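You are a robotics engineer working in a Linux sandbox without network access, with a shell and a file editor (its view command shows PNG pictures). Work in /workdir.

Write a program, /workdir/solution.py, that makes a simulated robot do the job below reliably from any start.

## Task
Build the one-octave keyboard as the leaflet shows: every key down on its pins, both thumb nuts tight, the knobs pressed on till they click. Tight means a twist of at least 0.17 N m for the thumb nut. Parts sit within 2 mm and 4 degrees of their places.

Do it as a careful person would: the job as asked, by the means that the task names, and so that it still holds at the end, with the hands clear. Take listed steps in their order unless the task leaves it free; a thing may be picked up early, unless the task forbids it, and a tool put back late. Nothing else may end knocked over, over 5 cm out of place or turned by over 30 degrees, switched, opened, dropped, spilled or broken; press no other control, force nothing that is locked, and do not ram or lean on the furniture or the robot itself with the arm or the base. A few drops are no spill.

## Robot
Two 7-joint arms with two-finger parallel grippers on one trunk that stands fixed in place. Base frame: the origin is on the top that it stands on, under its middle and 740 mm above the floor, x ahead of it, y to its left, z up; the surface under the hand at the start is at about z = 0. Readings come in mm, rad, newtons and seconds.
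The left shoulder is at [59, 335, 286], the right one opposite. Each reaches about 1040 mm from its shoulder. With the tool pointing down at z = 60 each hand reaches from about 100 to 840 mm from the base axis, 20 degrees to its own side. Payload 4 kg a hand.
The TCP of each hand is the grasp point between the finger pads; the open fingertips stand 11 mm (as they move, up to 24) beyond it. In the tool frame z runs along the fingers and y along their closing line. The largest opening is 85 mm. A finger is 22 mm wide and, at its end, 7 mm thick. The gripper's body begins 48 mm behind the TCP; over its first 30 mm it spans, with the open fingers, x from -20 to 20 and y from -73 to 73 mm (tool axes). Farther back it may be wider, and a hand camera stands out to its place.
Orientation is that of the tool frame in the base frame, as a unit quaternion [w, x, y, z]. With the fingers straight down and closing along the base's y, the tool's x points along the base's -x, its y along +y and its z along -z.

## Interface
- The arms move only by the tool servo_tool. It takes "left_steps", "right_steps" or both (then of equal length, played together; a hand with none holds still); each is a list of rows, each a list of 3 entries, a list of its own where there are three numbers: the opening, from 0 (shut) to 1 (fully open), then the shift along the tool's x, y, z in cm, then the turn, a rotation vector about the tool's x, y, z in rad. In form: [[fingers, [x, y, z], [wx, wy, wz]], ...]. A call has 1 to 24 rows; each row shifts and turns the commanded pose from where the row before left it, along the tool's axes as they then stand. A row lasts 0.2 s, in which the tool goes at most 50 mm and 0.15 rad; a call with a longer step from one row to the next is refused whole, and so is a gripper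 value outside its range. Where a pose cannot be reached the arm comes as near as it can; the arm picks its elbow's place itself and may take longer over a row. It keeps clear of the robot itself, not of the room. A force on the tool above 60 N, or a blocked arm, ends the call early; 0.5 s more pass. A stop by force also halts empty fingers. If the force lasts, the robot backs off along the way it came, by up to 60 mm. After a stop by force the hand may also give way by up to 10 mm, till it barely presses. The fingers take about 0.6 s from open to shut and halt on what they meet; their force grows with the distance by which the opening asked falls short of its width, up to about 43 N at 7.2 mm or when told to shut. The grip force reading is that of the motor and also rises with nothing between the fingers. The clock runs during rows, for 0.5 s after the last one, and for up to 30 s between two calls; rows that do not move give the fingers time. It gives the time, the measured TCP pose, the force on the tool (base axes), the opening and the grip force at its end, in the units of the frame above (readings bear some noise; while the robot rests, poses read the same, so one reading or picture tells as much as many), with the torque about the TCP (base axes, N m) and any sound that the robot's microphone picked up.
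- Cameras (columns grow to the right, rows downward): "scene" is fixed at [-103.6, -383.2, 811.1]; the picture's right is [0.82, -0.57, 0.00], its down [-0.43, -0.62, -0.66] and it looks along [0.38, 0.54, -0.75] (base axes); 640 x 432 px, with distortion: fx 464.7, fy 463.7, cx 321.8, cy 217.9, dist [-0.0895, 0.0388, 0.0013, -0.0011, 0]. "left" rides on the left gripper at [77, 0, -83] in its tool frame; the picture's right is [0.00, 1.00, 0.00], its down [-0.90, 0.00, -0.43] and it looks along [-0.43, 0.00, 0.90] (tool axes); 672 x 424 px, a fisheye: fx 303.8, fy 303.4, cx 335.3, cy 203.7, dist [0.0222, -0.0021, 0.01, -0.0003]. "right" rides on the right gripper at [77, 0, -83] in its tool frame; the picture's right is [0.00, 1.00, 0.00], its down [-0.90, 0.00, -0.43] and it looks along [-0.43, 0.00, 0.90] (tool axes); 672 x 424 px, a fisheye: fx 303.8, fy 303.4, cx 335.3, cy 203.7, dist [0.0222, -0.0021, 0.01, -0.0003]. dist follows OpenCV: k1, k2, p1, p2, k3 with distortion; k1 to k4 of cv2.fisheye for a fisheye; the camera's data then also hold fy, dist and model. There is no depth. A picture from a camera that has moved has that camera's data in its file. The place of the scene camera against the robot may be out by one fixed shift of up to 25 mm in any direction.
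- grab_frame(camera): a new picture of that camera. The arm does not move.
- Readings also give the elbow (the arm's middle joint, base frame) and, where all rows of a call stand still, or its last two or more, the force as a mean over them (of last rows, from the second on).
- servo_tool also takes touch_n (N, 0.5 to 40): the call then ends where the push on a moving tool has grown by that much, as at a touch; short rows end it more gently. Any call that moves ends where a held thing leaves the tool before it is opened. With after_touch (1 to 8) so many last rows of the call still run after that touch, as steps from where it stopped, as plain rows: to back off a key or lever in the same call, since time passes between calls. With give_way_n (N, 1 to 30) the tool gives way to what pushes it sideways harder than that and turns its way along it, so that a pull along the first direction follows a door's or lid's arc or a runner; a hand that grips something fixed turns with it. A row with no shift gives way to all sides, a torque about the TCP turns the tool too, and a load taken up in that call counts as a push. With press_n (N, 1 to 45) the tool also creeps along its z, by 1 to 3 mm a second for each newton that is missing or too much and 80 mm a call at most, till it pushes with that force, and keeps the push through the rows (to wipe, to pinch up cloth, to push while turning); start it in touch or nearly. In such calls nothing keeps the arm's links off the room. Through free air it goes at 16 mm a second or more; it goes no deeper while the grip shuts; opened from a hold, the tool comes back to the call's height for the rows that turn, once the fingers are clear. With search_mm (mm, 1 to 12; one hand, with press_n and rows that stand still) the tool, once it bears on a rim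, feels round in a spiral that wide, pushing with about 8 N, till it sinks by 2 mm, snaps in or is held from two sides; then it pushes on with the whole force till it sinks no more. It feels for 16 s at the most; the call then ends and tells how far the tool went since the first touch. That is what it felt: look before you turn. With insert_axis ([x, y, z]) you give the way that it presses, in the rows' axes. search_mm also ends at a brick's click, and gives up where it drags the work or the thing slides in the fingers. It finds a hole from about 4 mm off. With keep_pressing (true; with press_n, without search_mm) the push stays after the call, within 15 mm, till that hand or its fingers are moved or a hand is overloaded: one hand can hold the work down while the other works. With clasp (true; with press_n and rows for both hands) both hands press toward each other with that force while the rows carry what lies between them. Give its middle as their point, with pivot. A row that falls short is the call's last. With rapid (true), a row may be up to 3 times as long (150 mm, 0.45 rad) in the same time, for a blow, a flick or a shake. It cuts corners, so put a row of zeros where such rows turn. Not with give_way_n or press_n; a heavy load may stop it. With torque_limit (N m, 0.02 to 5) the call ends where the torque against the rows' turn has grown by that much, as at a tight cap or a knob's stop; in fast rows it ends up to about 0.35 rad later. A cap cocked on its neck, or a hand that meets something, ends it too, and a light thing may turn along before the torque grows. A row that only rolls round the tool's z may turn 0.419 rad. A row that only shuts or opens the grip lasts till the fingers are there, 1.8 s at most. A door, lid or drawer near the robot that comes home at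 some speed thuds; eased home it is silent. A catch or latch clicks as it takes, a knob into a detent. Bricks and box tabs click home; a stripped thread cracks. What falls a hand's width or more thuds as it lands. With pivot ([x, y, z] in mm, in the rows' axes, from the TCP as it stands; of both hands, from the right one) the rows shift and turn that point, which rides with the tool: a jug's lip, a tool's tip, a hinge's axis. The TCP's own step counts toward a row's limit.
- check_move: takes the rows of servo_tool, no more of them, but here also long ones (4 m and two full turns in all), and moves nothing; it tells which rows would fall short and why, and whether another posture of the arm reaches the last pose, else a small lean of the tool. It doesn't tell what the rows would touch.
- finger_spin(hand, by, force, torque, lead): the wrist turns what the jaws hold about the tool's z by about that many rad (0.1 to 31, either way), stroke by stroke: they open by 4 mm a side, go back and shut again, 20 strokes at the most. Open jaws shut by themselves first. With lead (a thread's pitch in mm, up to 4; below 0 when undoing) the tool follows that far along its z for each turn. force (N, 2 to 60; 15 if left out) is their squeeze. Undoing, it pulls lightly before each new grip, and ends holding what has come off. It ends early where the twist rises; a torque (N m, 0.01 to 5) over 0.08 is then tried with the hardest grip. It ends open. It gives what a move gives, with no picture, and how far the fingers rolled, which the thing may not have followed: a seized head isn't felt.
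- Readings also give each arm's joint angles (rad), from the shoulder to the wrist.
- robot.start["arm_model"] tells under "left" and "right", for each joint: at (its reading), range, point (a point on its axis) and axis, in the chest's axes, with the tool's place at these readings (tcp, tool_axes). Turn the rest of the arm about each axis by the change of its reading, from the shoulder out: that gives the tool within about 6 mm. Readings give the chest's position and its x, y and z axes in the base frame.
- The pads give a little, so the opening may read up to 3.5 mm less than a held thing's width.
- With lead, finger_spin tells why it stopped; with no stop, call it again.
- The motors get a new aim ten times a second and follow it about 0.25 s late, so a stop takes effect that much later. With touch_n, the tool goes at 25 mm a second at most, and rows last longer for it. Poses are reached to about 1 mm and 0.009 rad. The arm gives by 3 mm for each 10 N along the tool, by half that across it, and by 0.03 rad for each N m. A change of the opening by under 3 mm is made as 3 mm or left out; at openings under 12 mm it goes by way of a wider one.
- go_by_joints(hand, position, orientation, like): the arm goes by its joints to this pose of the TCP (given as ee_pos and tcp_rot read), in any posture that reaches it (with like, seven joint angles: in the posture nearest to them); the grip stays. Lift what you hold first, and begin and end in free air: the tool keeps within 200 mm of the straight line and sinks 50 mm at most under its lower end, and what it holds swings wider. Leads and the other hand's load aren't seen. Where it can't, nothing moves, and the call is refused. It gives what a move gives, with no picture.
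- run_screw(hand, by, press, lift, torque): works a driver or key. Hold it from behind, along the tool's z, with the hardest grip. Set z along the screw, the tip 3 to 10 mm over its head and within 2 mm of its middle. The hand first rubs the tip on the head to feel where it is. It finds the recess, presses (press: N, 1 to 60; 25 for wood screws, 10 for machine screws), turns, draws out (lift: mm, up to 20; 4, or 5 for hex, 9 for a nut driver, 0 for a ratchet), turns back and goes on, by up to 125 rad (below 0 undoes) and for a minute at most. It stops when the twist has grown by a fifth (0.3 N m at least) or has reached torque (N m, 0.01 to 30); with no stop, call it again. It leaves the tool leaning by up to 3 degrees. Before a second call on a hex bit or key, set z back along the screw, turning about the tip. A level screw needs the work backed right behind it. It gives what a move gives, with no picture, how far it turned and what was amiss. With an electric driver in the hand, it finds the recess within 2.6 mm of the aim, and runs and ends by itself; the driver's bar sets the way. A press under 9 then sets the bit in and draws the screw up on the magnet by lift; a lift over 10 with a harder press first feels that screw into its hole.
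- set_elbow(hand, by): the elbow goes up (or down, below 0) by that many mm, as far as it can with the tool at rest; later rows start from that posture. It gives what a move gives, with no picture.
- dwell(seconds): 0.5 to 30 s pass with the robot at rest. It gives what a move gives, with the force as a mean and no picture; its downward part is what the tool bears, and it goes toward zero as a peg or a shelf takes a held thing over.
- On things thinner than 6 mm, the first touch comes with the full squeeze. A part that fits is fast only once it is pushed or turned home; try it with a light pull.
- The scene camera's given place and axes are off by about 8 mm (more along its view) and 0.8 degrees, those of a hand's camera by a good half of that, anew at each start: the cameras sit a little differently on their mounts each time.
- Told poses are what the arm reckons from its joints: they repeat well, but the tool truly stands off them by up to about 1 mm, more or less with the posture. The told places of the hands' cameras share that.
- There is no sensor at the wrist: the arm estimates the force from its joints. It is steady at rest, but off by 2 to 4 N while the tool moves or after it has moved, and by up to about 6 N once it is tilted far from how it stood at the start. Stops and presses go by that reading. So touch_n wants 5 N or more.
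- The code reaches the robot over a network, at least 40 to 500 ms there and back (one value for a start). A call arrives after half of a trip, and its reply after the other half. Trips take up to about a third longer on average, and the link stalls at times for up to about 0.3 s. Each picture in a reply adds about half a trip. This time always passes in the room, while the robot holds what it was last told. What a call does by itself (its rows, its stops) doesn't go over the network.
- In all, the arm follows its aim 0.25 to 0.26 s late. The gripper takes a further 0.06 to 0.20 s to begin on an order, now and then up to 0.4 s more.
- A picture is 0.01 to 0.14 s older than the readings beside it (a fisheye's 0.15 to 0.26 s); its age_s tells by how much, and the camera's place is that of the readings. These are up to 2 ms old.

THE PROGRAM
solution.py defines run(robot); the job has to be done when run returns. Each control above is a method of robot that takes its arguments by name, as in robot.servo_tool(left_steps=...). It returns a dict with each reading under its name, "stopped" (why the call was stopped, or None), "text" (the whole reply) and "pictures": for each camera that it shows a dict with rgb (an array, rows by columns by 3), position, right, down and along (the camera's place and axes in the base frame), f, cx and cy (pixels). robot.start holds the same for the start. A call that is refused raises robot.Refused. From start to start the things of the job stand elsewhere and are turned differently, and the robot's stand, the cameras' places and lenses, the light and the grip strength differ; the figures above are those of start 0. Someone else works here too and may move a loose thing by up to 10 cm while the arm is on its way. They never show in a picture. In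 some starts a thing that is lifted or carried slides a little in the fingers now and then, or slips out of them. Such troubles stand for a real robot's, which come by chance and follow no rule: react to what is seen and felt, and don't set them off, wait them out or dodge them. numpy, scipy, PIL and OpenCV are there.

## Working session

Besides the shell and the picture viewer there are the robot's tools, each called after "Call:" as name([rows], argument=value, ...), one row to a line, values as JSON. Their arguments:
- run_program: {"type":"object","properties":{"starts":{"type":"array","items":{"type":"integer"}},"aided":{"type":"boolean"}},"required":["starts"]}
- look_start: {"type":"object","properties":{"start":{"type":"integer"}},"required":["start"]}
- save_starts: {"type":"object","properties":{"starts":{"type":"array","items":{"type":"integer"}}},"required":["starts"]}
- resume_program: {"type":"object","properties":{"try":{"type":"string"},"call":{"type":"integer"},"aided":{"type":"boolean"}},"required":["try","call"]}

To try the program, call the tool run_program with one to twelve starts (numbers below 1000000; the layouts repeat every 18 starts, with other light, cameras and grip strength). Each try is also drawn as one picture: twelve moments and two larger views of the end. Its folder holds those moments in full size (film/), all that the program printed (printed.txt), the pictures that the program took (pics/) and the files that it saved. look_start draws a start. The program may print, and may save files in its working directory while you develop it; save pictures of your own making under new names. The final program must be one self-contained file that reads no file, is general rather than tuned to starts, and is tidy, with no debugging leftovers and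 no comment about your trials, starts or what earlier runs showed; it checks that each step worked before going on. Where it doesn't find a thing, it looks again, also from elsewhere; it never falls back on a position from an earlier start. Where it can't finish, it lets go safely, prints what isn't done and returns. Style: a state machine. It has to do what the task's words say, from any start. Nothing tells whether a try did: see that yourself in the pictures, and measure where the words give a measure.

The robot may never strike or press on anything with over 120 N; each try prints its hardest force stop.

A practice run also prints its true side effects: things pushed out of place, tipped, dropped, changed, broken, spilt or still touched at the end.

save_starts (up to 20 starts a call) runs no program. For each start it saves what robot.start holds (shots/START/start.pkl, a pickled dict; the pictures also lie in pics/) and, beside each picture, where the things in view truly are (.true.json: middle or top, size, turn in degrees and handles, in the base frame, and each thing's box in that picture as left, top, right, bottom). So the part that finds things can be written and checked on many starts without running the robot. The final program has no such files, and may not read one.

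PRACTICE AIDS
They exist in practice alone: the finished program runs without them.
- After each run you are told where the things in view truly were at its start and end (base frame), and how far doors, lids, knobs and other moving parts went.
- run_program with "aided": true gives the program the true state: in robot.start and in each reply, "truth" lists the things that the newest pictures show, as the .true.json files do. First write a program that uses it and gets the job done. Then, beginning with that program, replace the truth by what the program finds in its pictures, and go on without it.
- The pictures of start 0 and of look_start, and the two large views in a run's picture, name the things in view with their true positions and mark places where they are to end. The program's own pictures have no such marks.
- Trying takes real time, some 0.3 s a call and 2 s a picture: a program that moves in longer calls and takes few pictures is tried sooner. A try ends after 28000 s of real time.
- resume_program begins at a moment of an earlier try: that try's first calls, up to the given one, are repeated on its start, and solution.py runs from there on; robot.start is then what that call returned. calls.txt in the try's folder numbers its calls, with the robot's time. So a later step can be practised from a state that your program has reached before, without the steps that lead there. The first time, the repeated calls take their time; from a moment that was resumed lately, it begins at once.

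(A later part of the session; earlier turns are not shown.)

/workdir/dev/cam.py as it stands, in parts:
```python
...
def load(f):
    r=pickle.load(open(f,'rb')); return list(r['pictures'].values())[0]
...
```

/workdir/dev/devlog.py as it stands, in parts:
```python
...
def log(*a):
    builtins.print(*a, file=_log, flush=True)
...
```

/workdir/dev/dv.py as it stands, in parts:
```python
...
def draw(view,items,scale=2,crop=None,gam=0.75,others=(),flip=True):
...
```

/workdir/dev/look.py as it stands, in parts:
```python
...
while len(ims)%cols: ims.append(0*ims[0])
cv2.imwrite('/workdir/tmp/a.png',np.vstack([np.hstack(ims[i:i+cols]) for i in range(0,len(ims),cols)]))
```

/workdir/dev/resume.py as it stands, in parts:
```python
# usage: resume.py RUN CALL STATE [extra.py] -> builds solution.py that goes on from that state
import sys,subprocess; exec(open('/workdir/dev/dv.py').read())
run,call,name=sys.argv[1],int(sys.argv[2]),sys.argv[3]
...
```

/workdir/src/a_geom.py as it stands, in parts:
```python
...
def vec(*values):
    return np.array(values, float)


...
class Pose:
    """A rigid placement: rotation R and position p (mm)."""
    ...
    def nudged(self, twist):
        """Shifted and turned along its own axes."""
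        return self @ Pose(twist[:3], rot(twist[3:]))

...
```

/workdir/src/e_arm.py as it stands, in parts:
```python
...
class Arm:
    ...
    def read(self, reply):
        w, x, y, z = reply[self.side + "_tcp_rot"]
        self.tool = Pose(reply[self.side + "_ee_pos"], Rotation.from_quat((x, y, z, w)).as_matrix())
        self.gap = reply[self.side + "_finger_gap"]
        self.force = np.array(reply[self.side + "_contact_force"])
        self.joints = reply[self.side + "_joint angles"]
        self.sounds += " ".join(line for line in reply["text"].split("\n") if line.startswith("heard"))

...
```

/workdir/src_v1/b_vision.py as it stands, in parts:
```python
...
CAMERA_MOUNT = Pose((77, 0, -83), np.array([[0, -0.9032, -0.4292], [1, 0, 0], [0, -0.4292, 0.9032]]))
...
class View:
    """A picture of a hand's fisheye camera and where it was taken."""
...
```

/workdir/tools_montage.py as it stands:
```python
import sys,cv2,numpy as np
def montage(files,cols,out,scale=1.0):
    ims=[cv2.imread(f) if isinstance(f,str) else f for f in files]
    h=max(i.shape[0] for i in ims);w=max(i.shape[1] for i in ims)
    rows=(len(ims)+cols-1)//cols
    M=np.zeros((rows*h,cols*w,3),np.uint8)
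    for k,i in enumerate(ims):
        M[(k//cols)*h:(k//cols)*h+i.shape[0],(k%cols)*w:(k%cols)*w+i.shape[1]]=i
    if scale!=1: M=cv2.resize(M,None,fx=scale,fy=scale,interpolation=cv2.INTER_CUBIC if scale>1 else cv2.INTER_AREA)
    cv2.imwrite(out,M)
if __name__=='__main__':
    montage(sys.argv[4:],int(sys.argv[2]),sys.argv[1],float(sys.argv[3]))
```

```bash
cd /workdir && sed -n '484,590p' runs/013_start11/log.txt | grep -v "^    <" | sed -e 's/J \[[^]]*\]//' -e "s/{'touch_n': \([0-9]*\)}/T\1/" -e 's/stopped in row \([0-9]*\) (.* hand): the force on the tool changed.*/TOUCH r\1/' | tr -s ' ' | cut -c1-220
```

```text
== choose (9 done) real 1571 cpu 113
 >> chosen black key D# right <black key [182.95 111.04 -0.09] yaw 41.8 up [-0. 0. 1.] m0.67> grip [ 0. -6. 44.] lean [-0. 0.] open 24 rel 3 cost 0.20
== approach (9 done) real 1576 cpu 114
#347 r 10 rows t=573.4 [187.7, 106.6, 99.1] F [2.0, -2.1, 0.7] gap 24.8/0 
#348 look v048
 >> seen <black key [183.11 111.37 -0.04] yaw 41.8 up [-0. 0. 1.] m0.72> [ 0.34 0.14 0.04 0.11 -0.15 0.7 ]
== grip (9 done) real 1581 cpu 115
#349 r 2 rows T9 t=576.5 [186.8, 106.6, 63.8] F [0.8, -1.9, 0.9] gap 24.8/0 
#350 r 2 rows T9 t=578.2 [187.6, 107.4, 47.1] F [-0.3, -1.1, 0.9] gap 24.8/0 
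#351 r 2 rows T9 t=579.4 [187.3, 106.5, 44.2] F [-0.2, -1.6, 0.7] gap 24.8/0 
#352 r 2 rows T9 t=580.7 [187.4, 107.5, 44.7] F [0.7, -1.2, -0.3] gap 24.8/0 
#353 r 2 rows T9 t=582.0 [186.8, 106.4, 43.1] F [0.6, -1.3, 1.2] gap 24.8/0 
#354 r 1 rows t=583.2 [186.8, 106.5, 43.1] F [0.4, -1.2, 1.0] gap 10.8/41 
== carry (9 done) real 1590 cpu 115
#356 r 19 rows t=588.5 [206.5, -58.1, 93.6] F [0.4, -3.1, 1.1] gap 10.5/41 
#357 r 3 rows T9 t=590.0 [207.0, -57.2, 88.3] F [0.9, -2.7, 0.4] gap 10.5/41 
== align (9 done) real 1600 cpu 115
#358 look v049
 >> held [ 0.02 0.06 0.31 -0.2 -0. 0.02] 0.84 0.52
 >> case [ 0. -0.1 -0.05 -0.19 -0.32 0.54] 0.81 1026
== insert (9 done) real 1602 cpu 115
#359 r 2 rows T9 t=592.2 [206.8, -58.2, 84.3] F [1.6, -1.4, 0.3] gap 10.5/41 
#360 r 2 rows T9 t=593.5 [207.0, -58.1, 84.1] F [1.6, -1.9, 0.5] gap 10.5/41 
#361 r 2 rows T9 t=595.2 [206.1, -57.1, 85.1] F [1.3, -1.9, 0.1] gap 10.5/41 
#362 r 2 rows T9 t=596.7 [206.6, -58.4, 74.4] F [2.5, -1.6, 2.5] gap 10.5/40 
#363 r 5 rows T9 t=598.5 [207.0, -57.2, 63.2] F [0.9, -0.9, 1.0] gap 10.5/41 
 >> inserted 2.74 [ 0.62 0.32 -0. 4.14 1.72 4.28] [ 0.9 -0.9 1. ]
== release (9 done) real 1616 cpu 115
#364 r 1 rows t=600.0 [207.0, -57.2, 63.3] F [0.9, -0.8, 1.2] gap 15.0/0 
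== press (9 done) real 1620 cpu 115
#365 r 1 rows t=601.1 [206.7, -56.6, 86.4] F [1.6, -1.3, 0.0] gap 15.0/0 
#366 r 1 rows t=602.5 [206.8, -56.6, 86.0] F [1.4, -1.2, -0.2] gap 0.0/29 
#367 r 2 rows t=603.8 [207.2, -51.8, 79.2] F [1.3, -1.3, -0.2] gap 0.0/29 
#368 r 10 rows T9 t=606.1 [206.8, -52.4, 68.8] F [1.2, -0.5, 1.5] gap 0.0/29 ["TOUCH r7
 >> pressed 9 -0.91 [ 1.2 -0.5 1.5] 
#369 r 1 rows t=607.1 [206.9, -51.8, 80.0] F [1.9, -1.3, 0.3] gap 0.0/29 
== check (9 done) real 1631 cpu 115
#370 r 1 rows t=608.1 [206.6, -51.3, 116.6] F [1.5, -1.6, 1.3] gap 0.0/30 
#371 r 5 rows t=610.4 [206.6, -50.9, 116.4] F [1.2, -1.6, 1.6] gap 39.9/0 
#372 look v050
 >> checked [-0.05 0.01 -1.06 3.76 2.18 0.88] 0.22
!! black key D#: does not sit right
== search (9 done) real 1636 cpu 115
#374 r 24 rows t=617.7 [184.3, -646.6, 298.9] F [1.2, -2.3, 0.2] gap 39.9/0 
#375 r 2 rows t=619.7 [183.7, -647.6, 298.8] F [0.7, -1.6, 0.2] gap 39.9/0 
#377 l 3 rows t=621.5 [185.3, 647.5, 299.7] F [1.1, 1.6, 0.2] gap 39.9/0 
#379 l 24 rows t=627.6 [225.3, 219.9, 225.2] F [2.1, 0.8, 0.0] gap 85.0/0 
#380 l 13 rows t=631.4 [215.2, -54.2, 147.8] F [1.3, 0.2, 0.1] gap 85.0/0 
#381 look v051
#383 l 14 rows t=636.0 [208.9, -41.7, 116.1] F [0.2, 0.6, 0.7] gap 85.0/0 
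#384 look v052
#386 l 14 rows t=640.7 [196.8, -50.8, 146.9] F [1.4, 1.0, -1.7] gap 85.0/0 
#387 look v053
 >> searched <black key [209.38 -52.48 16.68] yaw -0.9 up [0.1 0.01 0.99] m0.59> 0 True
== choose (9 done) real 1682 cpu 122
 >> chosen black key D# left <black key [209.38 -52.48 16.68] yaw -0.9 up [0.1 0.01 0.99] m0.59> grip [ 0. -6. 44.] lean [-0.1 -0.02] open 18 rel 3 cost 3.80
== approach (9 done) real 1692 cpu 123
#390 l 14 rows t=656.0 [199.4, -59.4, 114.8] F [2.3, 0.7, 0.8] gap 18.9/0 
#391 look v054
 >> seen <black key [209.66 -51.34 17.07] yaw -0.5 up [0.1 0.02 1. ] m0.59> [0.3 1.15 0.34 1.17 2.49 6.35]
== grip (9 done) real 1697 cpu 123
#392 l 2 rows T9 t=659.0 [203.1, -58.1, 81.0] F [2.0, 1.1, 1.1] gap 18.9/0 
#393 l 2 rows T9 t=660.7 [205.0, -58.3, 64.8] F [0.4, 2.1, 4.2] gap 18.9/0 
#394 l 2 rows T9 t=662.5 [204.9, -58.1, 64.8] F [0.7, 2.8, 1.2] gap 18.9/0 ["TOUCH r2
#395 l 3 rows t=663.9 [200.0, -59.2, 120.2] F [2.3, 1.3, -0.3] gap 18.9/0 
!! black key D#: something is in the way of the fingers
== choose (9 done) real 1710 cpu 123
 >> chosen black key D# left <black key [209.66 -51.34 17.07] yaw -0.5 up [0.1 0.02 1. ] m0.59> grip [ 0. -4. 46.] lean [ 0.1 -0.27] open 20 rel 4 cost 6.18
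== approach (9 done) real 1713 cpu 125
#398 l 7 rows t=668.2 [214.2, -70.0, 115.1] F [-0.1, 0.5, 0.8] gap 21.7/0 
#399 look v055
 >> seen <black key [209.54 -51.63 16.78] yaw -1.0 up [0.11 0.01 0.99] m0.53> [ -0.14 -0.3 -0.26 -5.51 -15.15 -8.38]
== grip (9 done) real 1718 cpu 125
#400 l 2 rows T9 t=671.3 [209.5, -61.8, 81.6] F [3.1, 1.8, 0.4] gap 21.7/0 
#401 l 2 rows T9 t=673.1 [209.7, -57.0, 65.4] F [1.6, 0.0, 1.7] gap 21.7/0 
#402 l 2 rows T9 t=674.3 [208.3, -56.1, 62.9] F [2.3, 1.0, 1.8] gap 21.7/0 
#403 l 1 rows t=675.8 [208.6, -56.1, 62.9] F [2.4, -0.1, 2.1] gap 10.8/41 
== carry (9 done) real 1729 cpu 125
#405 l 6 rows t=678.3 [206.2, -55.8, 96.8] F [3.4, 1.0, 0.6] gap 10.8/41 
#406 l 3 rows T9 t=679.7 [206.8, -55.7, 90.8] F [0.6, 0.4, 0.3] gap 10.8/41 
== align (9 done) real 1736 cpu 125
#407 look v056
 >> held [ -0.22 -2.49 2.24 -21.19 -0.74 -0.45] 0.70 0.53
 >> case [ 0.17 -1.05 -0.22 0.1 0.92 0.32] 0.80 1265
== insert (9 done) real 1738 cpu 125
#408 l 2 rows T9 t=681.7 [207.1, -55.0, 85.5] F [1.9, 1.3, 0.6] gap 10.8/41 
#409 l 2 rows T9 t=683.0 [207.1, -55.1, 85.6] F [2.7, -0.9, 0.4] gap 10.8/41 
#410 l 2 rows T9 t=684.2 [207.1, -55.1, 85.6] F [3.4, 0.0, -0.1] gap 10.8/41 
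#411 l 2 rows T9 t=685.7 [205.9, -55.9, 75.7] F [-1.5, 0.4, 1.5] gap 10.8/40 
#412 l 5 rows T9 t=687.5 [206.3, -56.0, 66.6] F [-1.9, -1.0, 3.1] gap 10.8/41 
 >> inserted 5.02 [ 0.8 0.89 -0.22 -7.2 1.17 -2.78] [-1.9 -1. 3.1]
== release (9 done) real 1753 cpu 125
#413 l 1 rows t=689.4 [206.3, -56.0, 66.4] F [1.6, 0.7, 1.6] gap 14.3/0 
== press (9 done) real 1757 cpu 125
#414 l 1 rows t=690.5 [208.7, -55.1, 86.7] F [0.8, 0.1, -3.4] gap 14.3/0 
#415 l 1 rows t=691.9 [208.3, -55.1, 86.2] F [1.8, 1.6, -1.9] gap 0.0/32 
#416 l 2 rows t=693.2 [207.4, -51.1, 82.3] F [1.9, -0.9, -0.2] gap 0.0/32 
#417 l 11 rows T9 t=695.6 [207.0, -50.9, 70.7] F [2.3, 0.5, 1.9] gap 0.0/33 ["TOUCH r8
 >> pressed 9 -0.81 [2.3 0.5 1.9] 
#418 l 1 rows t=697.0 [207.4, -50.7, 81.6] F [1.8, -1.1, -2.1] gap 0.0/33 
== check (9 done) real 1771 cpu 125
#419 l 1 rows t=698.2 [206.5, -51.1, 118.7] F [2.8, 0.1, -1.3] gap 0.0/33 
#420 l 5 rows t=700.5 [206.6, -51.1, 118.5] F [2.9, 0.1, -1.2] gap 39.9/0 
#421 look v057
 >> checked [ 0.29 -0.05 1.38 -3.91 18.52 4.38] 0.64
== accept (9 done) real 1777 cpu 125
== choose (10 done) real 1777 cpu 125
```

```bash
cd /workdir && cat > tmp/c1.py <<'EOF'
exec(open('/workdir/dev/dv.py').read())
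run=sys.argv[1]; P=vec(*map(float,sys.argv[2].split(','))); ims=[]
for n in sys.argv[3:]:
    f='/workdir/runs/%s/v%03d.pkl'%(run,int(n)); d=pickle.load(open(f,'rb')); v=View(d['pic'],Pose(d['p'],d['R']),CAMERA_MOUNT.nudged(d['mount']),d['gap'])
    im=draw(v,[],3,(P,600,500),.55); cv2.putText(im,n,(5,18),0,.6,(0,255,255),2); ims.append(im)
while len(ims)%3: ims.append(0*ims[0])
cv2.imwrite('tmp/a.png',np.vstack([np.hstack(ims[i:i+3]) for i in range(0,len(ims),3)]))
EOF
python tmp/c1.py 013_start11 207,-52,35 49 50 51 52 53 57; grep -h "checked\|pressed\|inserted" runs/013_start{6,10,11}/log.txt | cut -c1-90 | tr -s ' ' | awk '{printf "%s%s", $0, (/checked/?"\n":" ")}' | sed -e 's/>> //g' | cut -c1-230
```

```text
 inserted 0.25 [ 0.12 0.01 -0.01 -0.85 3.78 3.01] [ 0.7 -1. 0.2]  pressed 9 -1.21 [ 0.6 -1. 1.4]   checked [-0.3 0.44 -1.09 -2.72 -3.82 0.1 ] 0.69
 inserted 2.59 [-0.06 0.05 0. -2.36 -1.31 3.15] [ 0. -0.1 1. ]  pressed 9 -1.13 [-0.1 -0.8 1.7]   checked [-0.16 0.2 -0.98 -2.15 -4.64 -1.78] 0.70
 inserted 2.04 [-0.31 -0.16 0. -2.42 0.34 0.21] [ 0.5 -0.7 0.5]  pressed 9 -1.29 [ 0.6 -1.8 1.1]   checked [-0.11 0.02 0.03 4.31 -5.63 2.37] 0.72
 inserted 6.61 [-0.34 -0.66 -0. 1.38 0.99 -1.64] [ 1.4 -0.8 1.3]  pressed 9 -0.86 [-0.5 -1.7 1.9]   checked [-0.28 0.07 -0.62 -2.16 -5.86 -0.1 ] 0.75
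 inserted 1.98 [ 0.22 -0.06 0. -1.85 4.01 -3.25] [0.5 0.2 0.1]  pressed 9 -0.66 [ 0.4 -0.7 1.5]   checked [-0.31 0.43 -0.15 -0.06 -7.97 2.33] 0.69
 inserted 2.54 [ 0.13 0.09 0. 1.24 -5.62 -1.56] [ 0.6 -0.9 0.7]  pressed 9 -0.89 [ 0.6 -0.7 1.2]   checked [-0.17 0.24 0.29 3.61 -4.4 0.45] 0.76
 inserted 1.97 [-0.26 -0.11 -0. 3.2 5.16 0.3 ] [ 0.6 -0.1 0.5]  pressed 9 -0.54 [ 0.6 -0.1 2.1]   checked [-0.07 0.42 -0.08 2.09 -2.35 2.77] 0.75
 inserted 7.26 [-0.04 0.24 0. -6.16 2.66 2.57] [ 0.6 -0.5 -0.1]  pressed 9 -0.32 [ 0.3 -1. 1. ]   checked [ 0.27 0.23 -0.57 -6.12 5.2 -0.93] 0.84
 inserted 1.81 [ 0.64 -0.29 -0. 2.61 0.33 -2.29] [-0.5 0.7 2.3]  pressed 9 -0.15 [0.5 0.7 2. ]   checked [ 0.34 0.07 0.69 -13.23 1.78 -0.33] 0.41
 inserted 3.52 [-0.05 -0.07 -0. 2.44 -1.22 6.5 ] [ 1.4 -0.6 0.3]  pressed 9 -0.79 [-0.1 -0.1 1.5]   checked [-0.03 -0.13 0.31 6.14 2.29 0.88] 0.42
 inserted 2.02 [ 0.58 -0.27 -0. 6.17 3.65 -1.87] [-4.9 2. 5. ]  pressed 9 -0.44 [0.9 0.3 0.5]   checked [ 0.22 0. 0.99 -7.76 7.24 2.75] 0.39
 inserted 3.08 [-0.28 0.04 0. -1.23 -3.7 0.46] [ 0.6 -2.5 0.6]  pressed 9 -0.71 [-0.9 -1.3 0.4]   checked [-0.03 -0.02 0.87 -5.34 -0.57 -2.62] 0.48
 inserted 4.06 [ 0.41 0.24 0. 4.54 -6.07 2.23] [-0.5 -2.2 1.7]  pressed 9 -0.81 [-1.4 -1.3 0.7]   checked [ 0.32 0.09 0.2 -3.7 6.75 -3.58] 0.59
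 inserted 0.52 [-0.26 -0.4 0. -2.15 2.78 -1.4 ] [0.7 1.5 0.5]  pressed 9 0.45 [ 0. -0.2 1.5]   checked [ 0.17 0.32 0.34 -3.26 -3.47 2.52] 0.62
 inserted 5.02 [ 0.11 -0.7 0. -4.21 -0.67 0.04] [ 0.5 -1. 1.4]  checked [-0.02 0.01 1.66 -0.01 -0.01 0. ] 0.49
 inserted 6.05 [-0.43 -0.47 0. 0.27 -2.92 1.43] [0.6 0.1 1.5]  checked [-0.82 -0.23 1.12 0.01 -0.04 0.06] 0.47
 inserted 1.29 [-0.38 -0.35 0. 0.37 1.24 -1.82] [0. 0. 3.7]  pressed 26 0.16 [-0.3 -0.6 1.8] heard: snap  checked [-0.24 -0.25 1.14 -0. -0.01 0.02] 0.72
 inserted 0.94 [-0.36 -0.15 0. -1.29 5.31 0.62] [-1.5 -1.4 3.4]  pressed 26 -0.06 [0.2 0.3 2.4] heard: snap  checked [-0.09 0.26 0.34 -0.03 -0.02 -0.02] 0.74
 inserted 0.12 [0.61 0.6 0.52 2.4 1.19 6.14] [-0.5 0.5 1.8]  pressed 26 0.67 [-0.4 -0.2 2.2] heard: snap  checked [-0.17 -0.07 -0.14 -0. -0. 0. ] 0.74
 checked [ -0.36 0.26 -0.26 -7.6 -16.69 -1.2 ] 0.81
 checked [ 0. 0.2 -0.06 -3.08 -1.01 -0.08] 0.34
 checked [-0. 0.15 0.17 -2.75 0.49 0.14] 0.35
 checked [-0. 0.25 -0.01 -6.55 0.06 -0.05] 0.37
 checked [-0. 0.12 0.16 -2.66 0.06 -0.13] 0.32
 checked [-0. 0.13 0.21 -3.04 -0.05 -0.01] 0.38
 checked [-0. 0.18 0.29 -4.82 0.18 0.12] 0.37
 checked [-0.16 0.24 0.16 -2.53 -3.46 -1.1 ] 0.81
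 checked [ 0.37 0.19 1.97 -7.76 20.19 0.89] 0.51
 checked [ 0.8 0.05 4.92 -3.34 3.38 -2.31] 0.55
 checked [ -0.33 0.1 3.84 -13.2 -3.76 1.35] 0.49
 checked [-0.2 -0.14 0.29 0.12 -3.51 -0.66] 0.58
 checked [-0.08 -0.02 -0.31 6.48 7.83 -0.61] 0.54
 checked [ 0.45 0.13 0.49 -8.06 1.26 1.05] 0.58
 checked [ 0.12 -0.08 -0.18 0. 0.01 0.02] 0.62
 checked [-0.01 -0.46 -0.36 0.02 -0. -0.03] 0.55
 checked [-0.04 -0.23 -0.19 -0.04 -0.01 0.05] 0.67
 checked [ 0.02 -0.29 0.05 -0.01 0.02 -0.03] 0.72
 checked [ 0.03 -0.43 0.31 0.01 0.01 -0.01] 0.76
 inserted 0.48 [-0.4 -0.2 -0. 1.5 1.29 -5.79] [1.5 1.6 2.2]  pressed 9 -0.59 [2. 1.8 2.7]   checked [ 0.29 0.23 0.27 -2.61 5.92 3.84] 0.75
 inserted 2.15 [-0.02 0.33 -0. 1.06 3.52 -6.08] [3.4 0.7 1.3]  pressed 9 -0.81 [2.8 1.3 2. ]   checked [-0.26 0.56 0.32 -7.91 -5.44 -0.04] 0.79
 inserted 2.11 [ 0.14 0.06 0. -2.41 1.39 -0.63] [ 3.5 -0.4 1.2]  pressed 9 -0.65 [2.2 3.2 3.4]   checked [ 0.26 0.5 -0.34 -5.5 2.44 2.07] 0.71
 inserted 7.60 [ 0.23 0.27 0. 2.36 0.19 -0.82] [ 2.9 -0.7 1.1]  pressed 9 -0.30 [1.5 1.6 3.8]   checked [ 0.46 0.3 -0.64 -8.82 10.07 4.26] 0.70
 inserted 1.58 [ 0.71 0.03 0.01 -3.94 -3.41 -3.02] [1.5 0.5 0.3]  pressed 9 -0.52 [3.2 0.6 1.3]   checked [ 0.07 -0.01 0.04 8.13 0.75 2.27] 0.73
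 inserted 2.29 [ 0.04 -0.15 0. -1.43 1.01 1.74] [1.6 1.5 1.4]  pressed 9 -0.72 [1.6 0.7 0.9]   checked [ 0.03 0.35 0.2 1.19 0.18 -0.04] 0.78
 inserted 1.84 [-0.05 -0.04 -0. -7.29 -2.39 2.51] [1.8 1.9 0.6]  pressed 9 -0.19 [1.1 0.9 1.7]   checked [ 0.22 0.52 0.14 -1.27 2.46 -0.07] 0.74
 inserted 7.18 [ 0.11 -0.23 0. -8.6 -2.49 -3.87] [1.9 1.7 0.8]  pressed 9 -0.30 [1.1 1.3 0.6]   checked [-0.01 -0.07 -0.3 1.03 -1.85 2.84] 0.68
 inserted 0.58 [ 0.12 -0.52 -0. -3.57 -3.76 -0.93] [1.9 0.8 0.7]  pressed 9 -0.38 [1.3 0.5 1.6]   checked [ 0.19 0.17 0.57 -5.62 4.68 -0.55] 0.42
 inserted 3.06 [-0.2 -0.12 0. 4.7 0.47 0.07] [1.9 1.4 1.1]  pressed 9 -0.17 [1. 0.7 2.6]   checked [ 0.11 0.01 0.95 -7.14 2.14 -0.83] 0.54
 inserted 0.56 [ 0.54 -0.1 0.01 0.52 1.56 -4.39] [1.8 0.5 3.1]  pressed 9 -0.41 [0.8 2.2 1.4]   checked [ 0.18 0.09 0.77 -1.61 4.63 0.43] 0.43
 inserted 3.10 [ 0.08 0.16 -0. 4.27 -0.28 -2.02] [-0.8 2.5 0.5]  pressed 9 -0.29 [2.4 2.3 1.3]   checked [ 0.17 -0. 0.73 -3.49 12.85 3.29] 0.56
 inserted 3.18 [ 0.55 0.29 0.04 1.82 4.2 -4.12] [3.6 2.4 0.6]  pressed 9 -0.35 [1.3 1.2 2.9]   checked [ 0.11 -0.02 -0.08 -5.67 2.98 -0.52] 0.43
 inserted 1.36 [ 0.39 -0.3 0.03 -4.07 -6.93 2.59] [0.6 1.6 5.6]  pressed 9 0.43 [1.1 0. 2.2]   checked [ 0.35 0.07 0.81 0.26 8.31 -2.78] 0.71
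 inserted 7.44 [ 0.79 -0. -0.01 4.08 -5.06 0.65] [0.9 2.4 2. ]  checked [-0.1 -0.03 -0.49 -0. -0.01 -0. ] 0.63
 inserted 6.68 [ 0.42 0.2 -0.01 4.16 4.18 -1.64] [2.2 0.7 2.4]  checked [-0.43 -0.27 -0.79 0.01 -0.04 -0. ] 0.59
 inserted 1.60 [ 0.38 0.15 0. 2.53 -3.21 0.29] [1.8 0.4 4.4]  pressed 26 0.19 [1. 1. 2.1] heard: snap  checked [ 0.01 -0.07 0.72 0.01 -0.01 0.03] 0.73
 inserted 1.57 [-0.48 -0.11 -0. 4.92 6.37 -4.09] [ 1.5 -0.3 4.7]  pressed 26 0.27 [1.3 1. 2.2] heard: snap  checked [ 0.22 -0.22 0.31 0.01 0.02 0.03] 0.73
 inserted 0.96 [-0.31 0.11 -0. 0.8 0.07 1.61] [-1.2 0. 3.4]  pressed 26 -0.51 [3.1 1.8 0.8] heard: snap  checked [-0.24 -0.06 0.26 -0.01 -0.04 -0.01] 0.71
 checked [ -0.38 -0.09 -0.81 -2.8 -30.67 0.18] 0.87
 checked [ 0. 0.01 -0.2 -4.32 0.99 0.25] 0.36
 checked [-0. 0.17 -0.38 -4.64 0.81 0.03] 0.36
 checked [-0. 0.19 -0.45 -6.52 1.59 0.32] 0.42
 checked [ 0. -0.04 0.28 -3.53 0.99 0.14] 0.39
 checked [ 0. 0.19 -0.39 -6.3 0.06 -0.03] 0.38
 checked [-0. 0.06 -0.07 -4.55 -0.47 -0.06] 0.33
 checked [-0.13 0.01 -0.46 -6.92 -2.79 1.61] 0.83
 checked [ -0.27 -0.38 -1.21 -4.82 -25.32 -1.47] 0.68
 checked [ 0.22 0.46 1.34 -11.5 18.41 -0.16] 0.63
 checked [ 0.02 -0.09 -0.34 -3.38 3.79 -0.64] 0.50
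 checked [ 0.21 -0.13 -1.57 -13.47 14.54 -1.95] 0.60
 checked [ 0.09 0.03 -1.17 -8.91 13.96 0.98] 0.48
 checked [-0.42 -0.32 0.16 3.92 1.52 1.16] 0.75
 checked [-0.24 -0.13 -0.65 0.01 -0.02 -0.01] 0.60
 checked [ 0.08 -0.03 -0.55 0. 0. 0.02] 0.71
 checked [-0.31 0.27 -0.22 -0.04 -0.06 0.01] 0.75
 checked [-0.03 0.16 -0.11 -0.05 -0. 0.02] 0.79
 checked [ 0.14 0.05 0.16 -0.05 0.02 0.03] 0.80
 inserted -0.13 [ 0.19 0.22 0. -0.16 -3.28 -2.69] [2.6 1.1 3.4]  pressed 9 -0.65 [0.4 2.3 2.5]   checked [ 0.04 -0.59 1.2 -4.16 0.23 0.23] 0.70
 inserted 2.29 [ 0.14 0.35 0. 0.22 1.01 -1.2 ] [0.9 1.6 0. ]  pressed 9 -0.32 [1.7 1.9 1.2]   checked [-0. -0.22 0.26 4.51 -0.1 1.6 ] 0.68
 inserted 2.02 [ 0.47 0.15 0.01 0.15 -1.92 3.11] [2. 2.1 1. ]  pressed 9 -0.62 [0.9 0.8 2.9]   checked [ 0.08 -0.17 0.48 7.4 1.54 1.35] 0.74
 inserted 7.45 [-0.12 0.14 0. 0.31 2.04 2.8 ] [1.2 2. 1.2]  pressed 9 -0.39 [1.8 2.3 2.4]   checked [ 0.37 -0.13 -0.37 14.2 11.79 -7.23] 0.80
 inserted 2.40 [-0.12 0.08 0. -2.48 0.42 -1.64] [1.7 1.4 1.5]  pressed 9 -0.81 [-0.1 1. 0.9]   checked [-0. 0.02 0.52 -1.88 -0.18 3.36] 0.66
 inserted 1.58 [-0.04 -0.08 -0. 0.75 0.89 2.35] [2.9 3.1 1.7]  pressed 9 -1.01 [0.6 1.5 0.7]   checked [ 0.1 0.07 0.48 0.5 1.95 -0.19] 0.67
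 inserted 19.90 [-0.36 0.52 0.04 -2.17 -9.17 1.75] [ 1.1 -1.1 1.7]  inserted 2.10 [-0.18 0.11 0.04 -0.24 -0.58 0.49] [1.1 0.7 0.6]  pressed 9 -0.50 [ 0.8 -2.1 0.3]   checked [ 0.06 0.2 0.59 4.49 -0.9 1.65] 0.74
 inserted 7.79 [-0.47 -0.13 -0. 3.98 -1.12 1.1 ] [ 2.2 -0.5 1. ]  pressed 9 -0.61 [-0.2 -1.3 1.1]   checked [ -0.6 -0.11 0.48 2.48 -13.59 0.86] 0.80
 inserted 0.05 [ 0.3 -0.2 0. -1.92 -3.63 1.56] [ 1.5 -1.2 -0.8]  pressed 9 -0.92 [ 1. -1.9 2.5]   checked [ 0.03 0.11 0.26 3.51 -17.44 1.29] 0.54
 inserted 2.74 [ 0.62 0.32 -0. 4.14 1.72 4.28] [ 0.9 -0.9 1. ]  pressed 9 -0.91 [ 1.2 -0.5 1.5]   checked [-0.05 0.01 -1.06 3.76 2.18 0.88] 0.22
 inserted 5.02 [ 0.8 0.89 -0.22 -7.2 1.17 -2.78] [-1.9 -1. 3.1]  pressed 9 -0.81 [2.3 0.5 1.9]   checked [ 0.29 -0.05 1.38 -3.91 18.52 4.38] 0.64
 inserted -0.00 [-0.47 -0.32 -0. -2.33 -0.85 0.46] [-0.4 2.4 2.8]  pressed 9 -0.67 [1.4 0.3 2.3]   checked [-0.17 -0.02 1.32 2.68 -0.05 0.29] 0.48
 inserted 3.64 [ 0.25 0.23 -0. 7.52 5.46 2.24] [ 2.1 -2.7 1.9]  pressed 9 -0.55 [ 1.5 -0.1 1. ]   checked [0.32 0.05 2.24 0.39 9.67 3.74] 0.50
 inserted 27.63 [ 0.92 -0.67 0.54 -1.42 9.46 4.52] [1.3 1.5 0.9]  inserted 28.04 [-0.35 -0.1 -0.21 4.93 1.95 -4.53] [0.8 2.2 1. ]  inserted 28.27 [ 0.52 -0.64 0.31 -0.4 1.93 3.11] [0.1 0.9 0.4]  inserted 28.27 [0.15 0.23 0.09 0.66
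```

View /workdir/tmp/a.png

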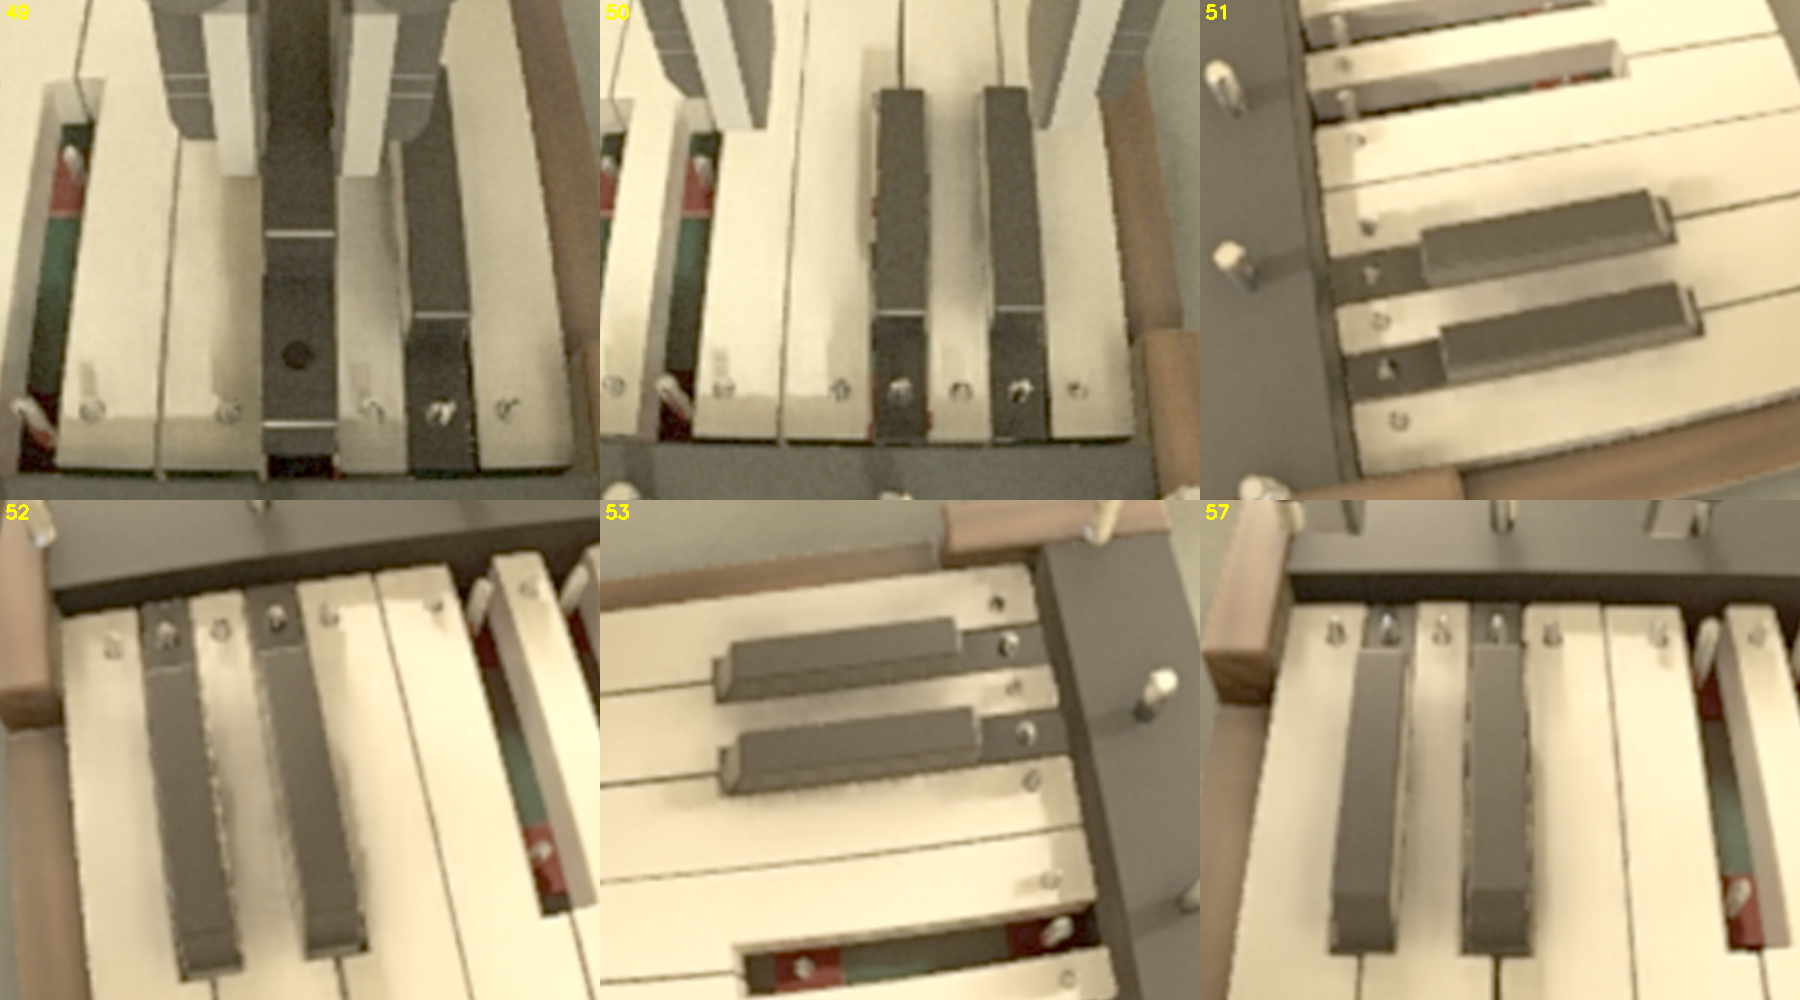

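```bash
cd /workdir && cat > dev/brief.sh <<'EOF'
#!/bin/bash
# brief.sh run [from-line] [to-line]: notes, looks and messages only
sed -n "${2:-1},${3:-99999}p" /workdir/runs/$1/log.txt | grep -E "^  >>|^!!|look v|^== (survey|search|take)|REFUSED|heard" | grep -v ">> things" | sed -e 's/^#\([0-9]*\) look v\([0-9]*\)/@v\2/' -e 's/J \[[^]]*\]//' -e 's/ real .*//' | tr -s ' ' | awk '/^@v/{printf "%s ",$0; next}{print}' | cut -c1-${W:-230}
EOF
chmod +x dev/brief.sh; dev/brief.sh 013_start0 | tail -n +4
```

```text
== take_stock (0 done)
 >> chosen white key C left <white key0 [ 340.25 -254.82 -0.08] yaw -88.0 up [0. 0. 1.] m0.77> grip [-3. 15. 33.] lean [-0.36 -0. ] open 29 rel 0 cost 2.86
@v016  >> seen <white key3 [ 344.25 -244.55 -0.15] yaw -84.4 up [0. 0. 1.] m0.14> [-10.13 4.35 -0.07 -0.04 0.01 63.27]
!! white key C: no longer where it was
== search (0 done)
@v017 @v018  >> searched <white key0 [ 286.47 -229.63 1.58] yaw -84.5 up [-0.02 0. 1. ] m0.72> 0 False
 >> chosen white key C left <white key0 [ 286.47 -229.63 1.58] yaw -84.5 up [-0.02 0. 1. ] m0.72> grip [ 0. -38. 33.] lean [ 0.02 -0. ] open 36 rel 3 cost 1.58
@v019  >> seen <white key0 [ 284.94 -229.36 0.89] yaw -84.4 up [-0.02 0. 1. ] m0.78> [-0.39 -1.5 -0.69 -0.58 -0.01 2.32]
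!! white key C: it slipped from the fingers
== search (0 done)
@v020 @v021 @v022  >> searched <white key0 [281.42 129.29 23.21] yaw -64.5 up [0.09 0.2 0.98] m0.80> 0 True
 >> chosen white key C right <white key0 [281.42 129.29 23.21] yaw -64.5 up [0.09 0.2 0.98] m0.80> grip [-3. 15. 33.] lean [-0.09 -0.2 ] open 31 rel 0 cost 0.10
@v023  >> seen <white key0 [280.75 128.58 24.46] yaw -64.6 up [0.09 0.19 0.98] m0.82> [ 0.47 -0.64 1.38 -13.45 -3.4 -0.26]
@v024  >> held [ 0.05 0.49 -1.2 14.96 0.11 1.42] 1.00 0.85
 >> case [ 0.92 0.67 -0.15 -0.09 0.45 -1.54] 0.83 509
 >> inserted 0.22 [-0.08 0.3 -0. 0.79 0.83 3.19] [0.6 1.8 3.5]
 >> pressed 9 -0.51 [0.7 0.1 1. ] 
@v025  >> checked [ -0.5 0.05 2.53 -10.35 -11.44 -2.74] 0.73
!! white key C: does not sit right
== search (0 done)
@v026 @v027 @v028  >> searched <white key0 [312.61 161.24 17.47] yaw -90.4 up [ 0.04 -0. 1. ] m0.80> 0 True
== survey (1 done)
@v029 @v030 @v031 @v032 @v033 @v034 @v035 @v036 @v037 @v038 == take_stock (1 done)
!! white key D: not to be seen
== search (1 done)
@v039 @v040 @v041  >> searched <white key1 [ 337.41 -194.97 16.99] yaw 179.2 up [-0.01 -0.01 -1. ] m0.63> 2 False
 >> chosen white key D right <white key1 [ 337.41 -194.97 16.99] yaw 179.2 up [-0.01 -0.01 -1. ] m0.63> grip [ 0. 17. -10.] lean [ 0.01 -0.8 ] open 25 rel 0 cost 12.68 -> [392.34 -80.34 64. ] yaw 45.0 up [0. 1. 0.] lean [0. 0.79]
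@v042  >> seen <white key1 [ 338.49 -195.37 18.93] yaw 138.7 up [-0.02 -0.05 -1. ] m0.35> [-0.49 1.02 -1.95 33.52 -6.91 -1.85]
!! white key D: the fingers did not get it
== search (1 done)
@v043 @v044 @v045  >> searched <white key1 [ 337.48 -193. 0.91] yaw -86.4 up [-0. 0. 1.] m0.56> 0 False
 >> chosen white key D right <white key1 [ 337.48 -193. 0.91] yaw -86.4 up [-0. 0. 1.] m0.56> grip [ 0. 15. 33.] lean [0.2 0. ] open 27 rel 2 cost 4.38
@v046  >> seen <white key2 [ 337.56 -192.82 0.59] yaw -86.3 up [-0. 0. 1.] m0.81> [-0.17 0.09 -0.32 0.12 0.1 1.12]
!! white key D: not as it was seen before
== survey (1 done)
@v047 @v048 @v049 @v050 @v051 @v052 @v053 @v054 @v055 @v056 == take_stock (1 done)
!! white key D: not to be seen
== search (1 done)
@v057 @v058 @v059  >> searched <white key1 [ 315.06 -120.98 16.73] yaw -92.5 up [-0.96 0.03 -0.28] m0.27> 2 True
 >> chosen white key D right <white key1 [ 315.06 -120.98 16.73] yaw -92.5 up [-0.96 0.03 -0.28] m0.27> grip [-15. 62. 8.] lean [0.27 0.75] open 30 rel 0 cost 7.77 -> [402. -80. 64.] yaw 0.0 up [0. 1. 0.] lean [-0. -0.79]
@v060  >> seen <white key1 [ 317.35 -121.09 17.98] yaw -91.2 up [-0.95 0.06 -0.3 ] m0.09> [-1.11 2.33 -0.41 8.6 13.23 34.3 ]
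!! white key D: no longer where it was
== search (1 done)
@v061 @v062 @v063  >> searched <white key1 [ 313.33 -128.93 0.63] yaw -94.5 up [-0.18 -0. 0.98] m0.38> 0 True
 >> chosen white key D left <white key1 [ 313.33 -128.93 0.63] yaw -94.5 up [-0.18 -0. 0.98] m0.38> grip [ 0. -38. 33.] lean [-0.18 -0. ] open 36 rel 7 cost 4.08
@v064  >> seen <white key1 [ 313.7 -128.51 -0.13] yaw -94.6 up [-0.18 0.01 0.98] m0.40> [-0.3 0.34 -0.83 12.38 -5.41 0.06]
!! white key D: it slipped from the fingers
== search (1 done)
@v065 @v066 @v067  >> searched <white key1 [ 337.72 -202.04 15.7 ] yaw -7.1 up [-0. 0. -1.] m0.56> 2 False
 >> chosen white key D right <white key1 [ 337.72 -202.04 15.7 ] yaw -7.1 up [-0. 0. -1.] m0.56> grip [ 0. -28. -11.] lean [ 0. -0.78] open 36 rel 0 cost 11.44 -> [ 464. -162. 64.] yaw 0.0 up [0. 1. 0.] lean [-0. 0.79]
@v068  >> seen <white key1 [ 338.32 -201.98 16.44] yaw -153.1 up [-0.01 -0.01 -1. ] m0.36> [ 0.11 0.6 -0.73 8.62 -11.21 2.24]
!! white key D: something is in the way of the fingers
 >> chosen white key D right <white key1 [ 338.32 -201.98 16.44] yaw -153.1 up [-0.01 -0.01 -1. ] m0.56> grip [ 0. -32. -12.] lean [ 0.01 -0.53] open 36 rel 0 cost 14.86 -> [ 464. -162. 64.] yaw 0.0 up [0. 1. 0.] lean [-0. 1.05]
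@v069  >> seen <white key1 [ 338.26 -202.09 17.03] yaw -95.9 up [-0.02 -0. -1. ] m0.43> [-0.13 -0.06 -0.59 -6.91 -7.78 0.84]
!! white key D: something is in the way of the fingers
 >> chosen white key D right <white key1 [ 338.26 -202.09 17.03] yaw -95.9 up [-0.02 -0. -1. ] m0.56> grip [ 0. -28. -10.] lean [-0.02 0.79] open 36 rel 0 cost 18.63 -> [ 464. -162. 64.] yaw 0.0 up [0. 1. 0.] lean [-0. -0.79]
@v070  >> seen <white key1 [ 338.44 -202.16 17.86] yaw -106.4 up [-0.03 -0. -1. ] m0.52> [-0.07 0.19 -0.83 2.6 -6.96 -0.22]
!! white key D: something is in the way of the fingers
 >> chosen white key D left <white key1 [ 338.44 -202.16 17.86] yaw -106.4 up [-0.03 -0. -1. ] m0.56> grip [ 0. -52. -9.] lean [-0.03 -0.78] open 36 rel 0 cost 24.12 -> [ 464. -162. 64.] yaw 180.0 up [ 0. -1. 0.] lean [0. 0.79]
@v071  >> seen <white key1 [ 337.43 -201.67 17.55] yaw -3.8 up [-0.02 0.02 -1. ] m0.73> [ 0.41 -1.05 0.3 -18.06 12.47 2.75]
@v072  >> held [-0.08 0.51 0.08 -2.62 -0.07 -0.51] 0.66 0.27
!! white key D: set down, to be gripped anew
 >> chosen white key D right <white key1 [ 464. -162. 64.] yaw 180.0 up [ 0. -1. 0.] m1.00> grip [ 0. -7. 27.] lean [-0. -0.79] open 25 rel 0 cost 2.72 -> [ 464. -170. 0.] yaw -135.0 up [0. 0. 1.] lean [0. 0.79]
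@v073  >> seen <white key1 [ 464.42 -164.66 63.91] yaw -179.7 up [-0.01 -1. 0.01] m0.48> [-0.42 0.09 2.66 5.04 2.03 7.11]
!! white key D: the fingers did not get it
!! Not done: white key D, black key C#, panel, left thumb nut, pitch knob
```

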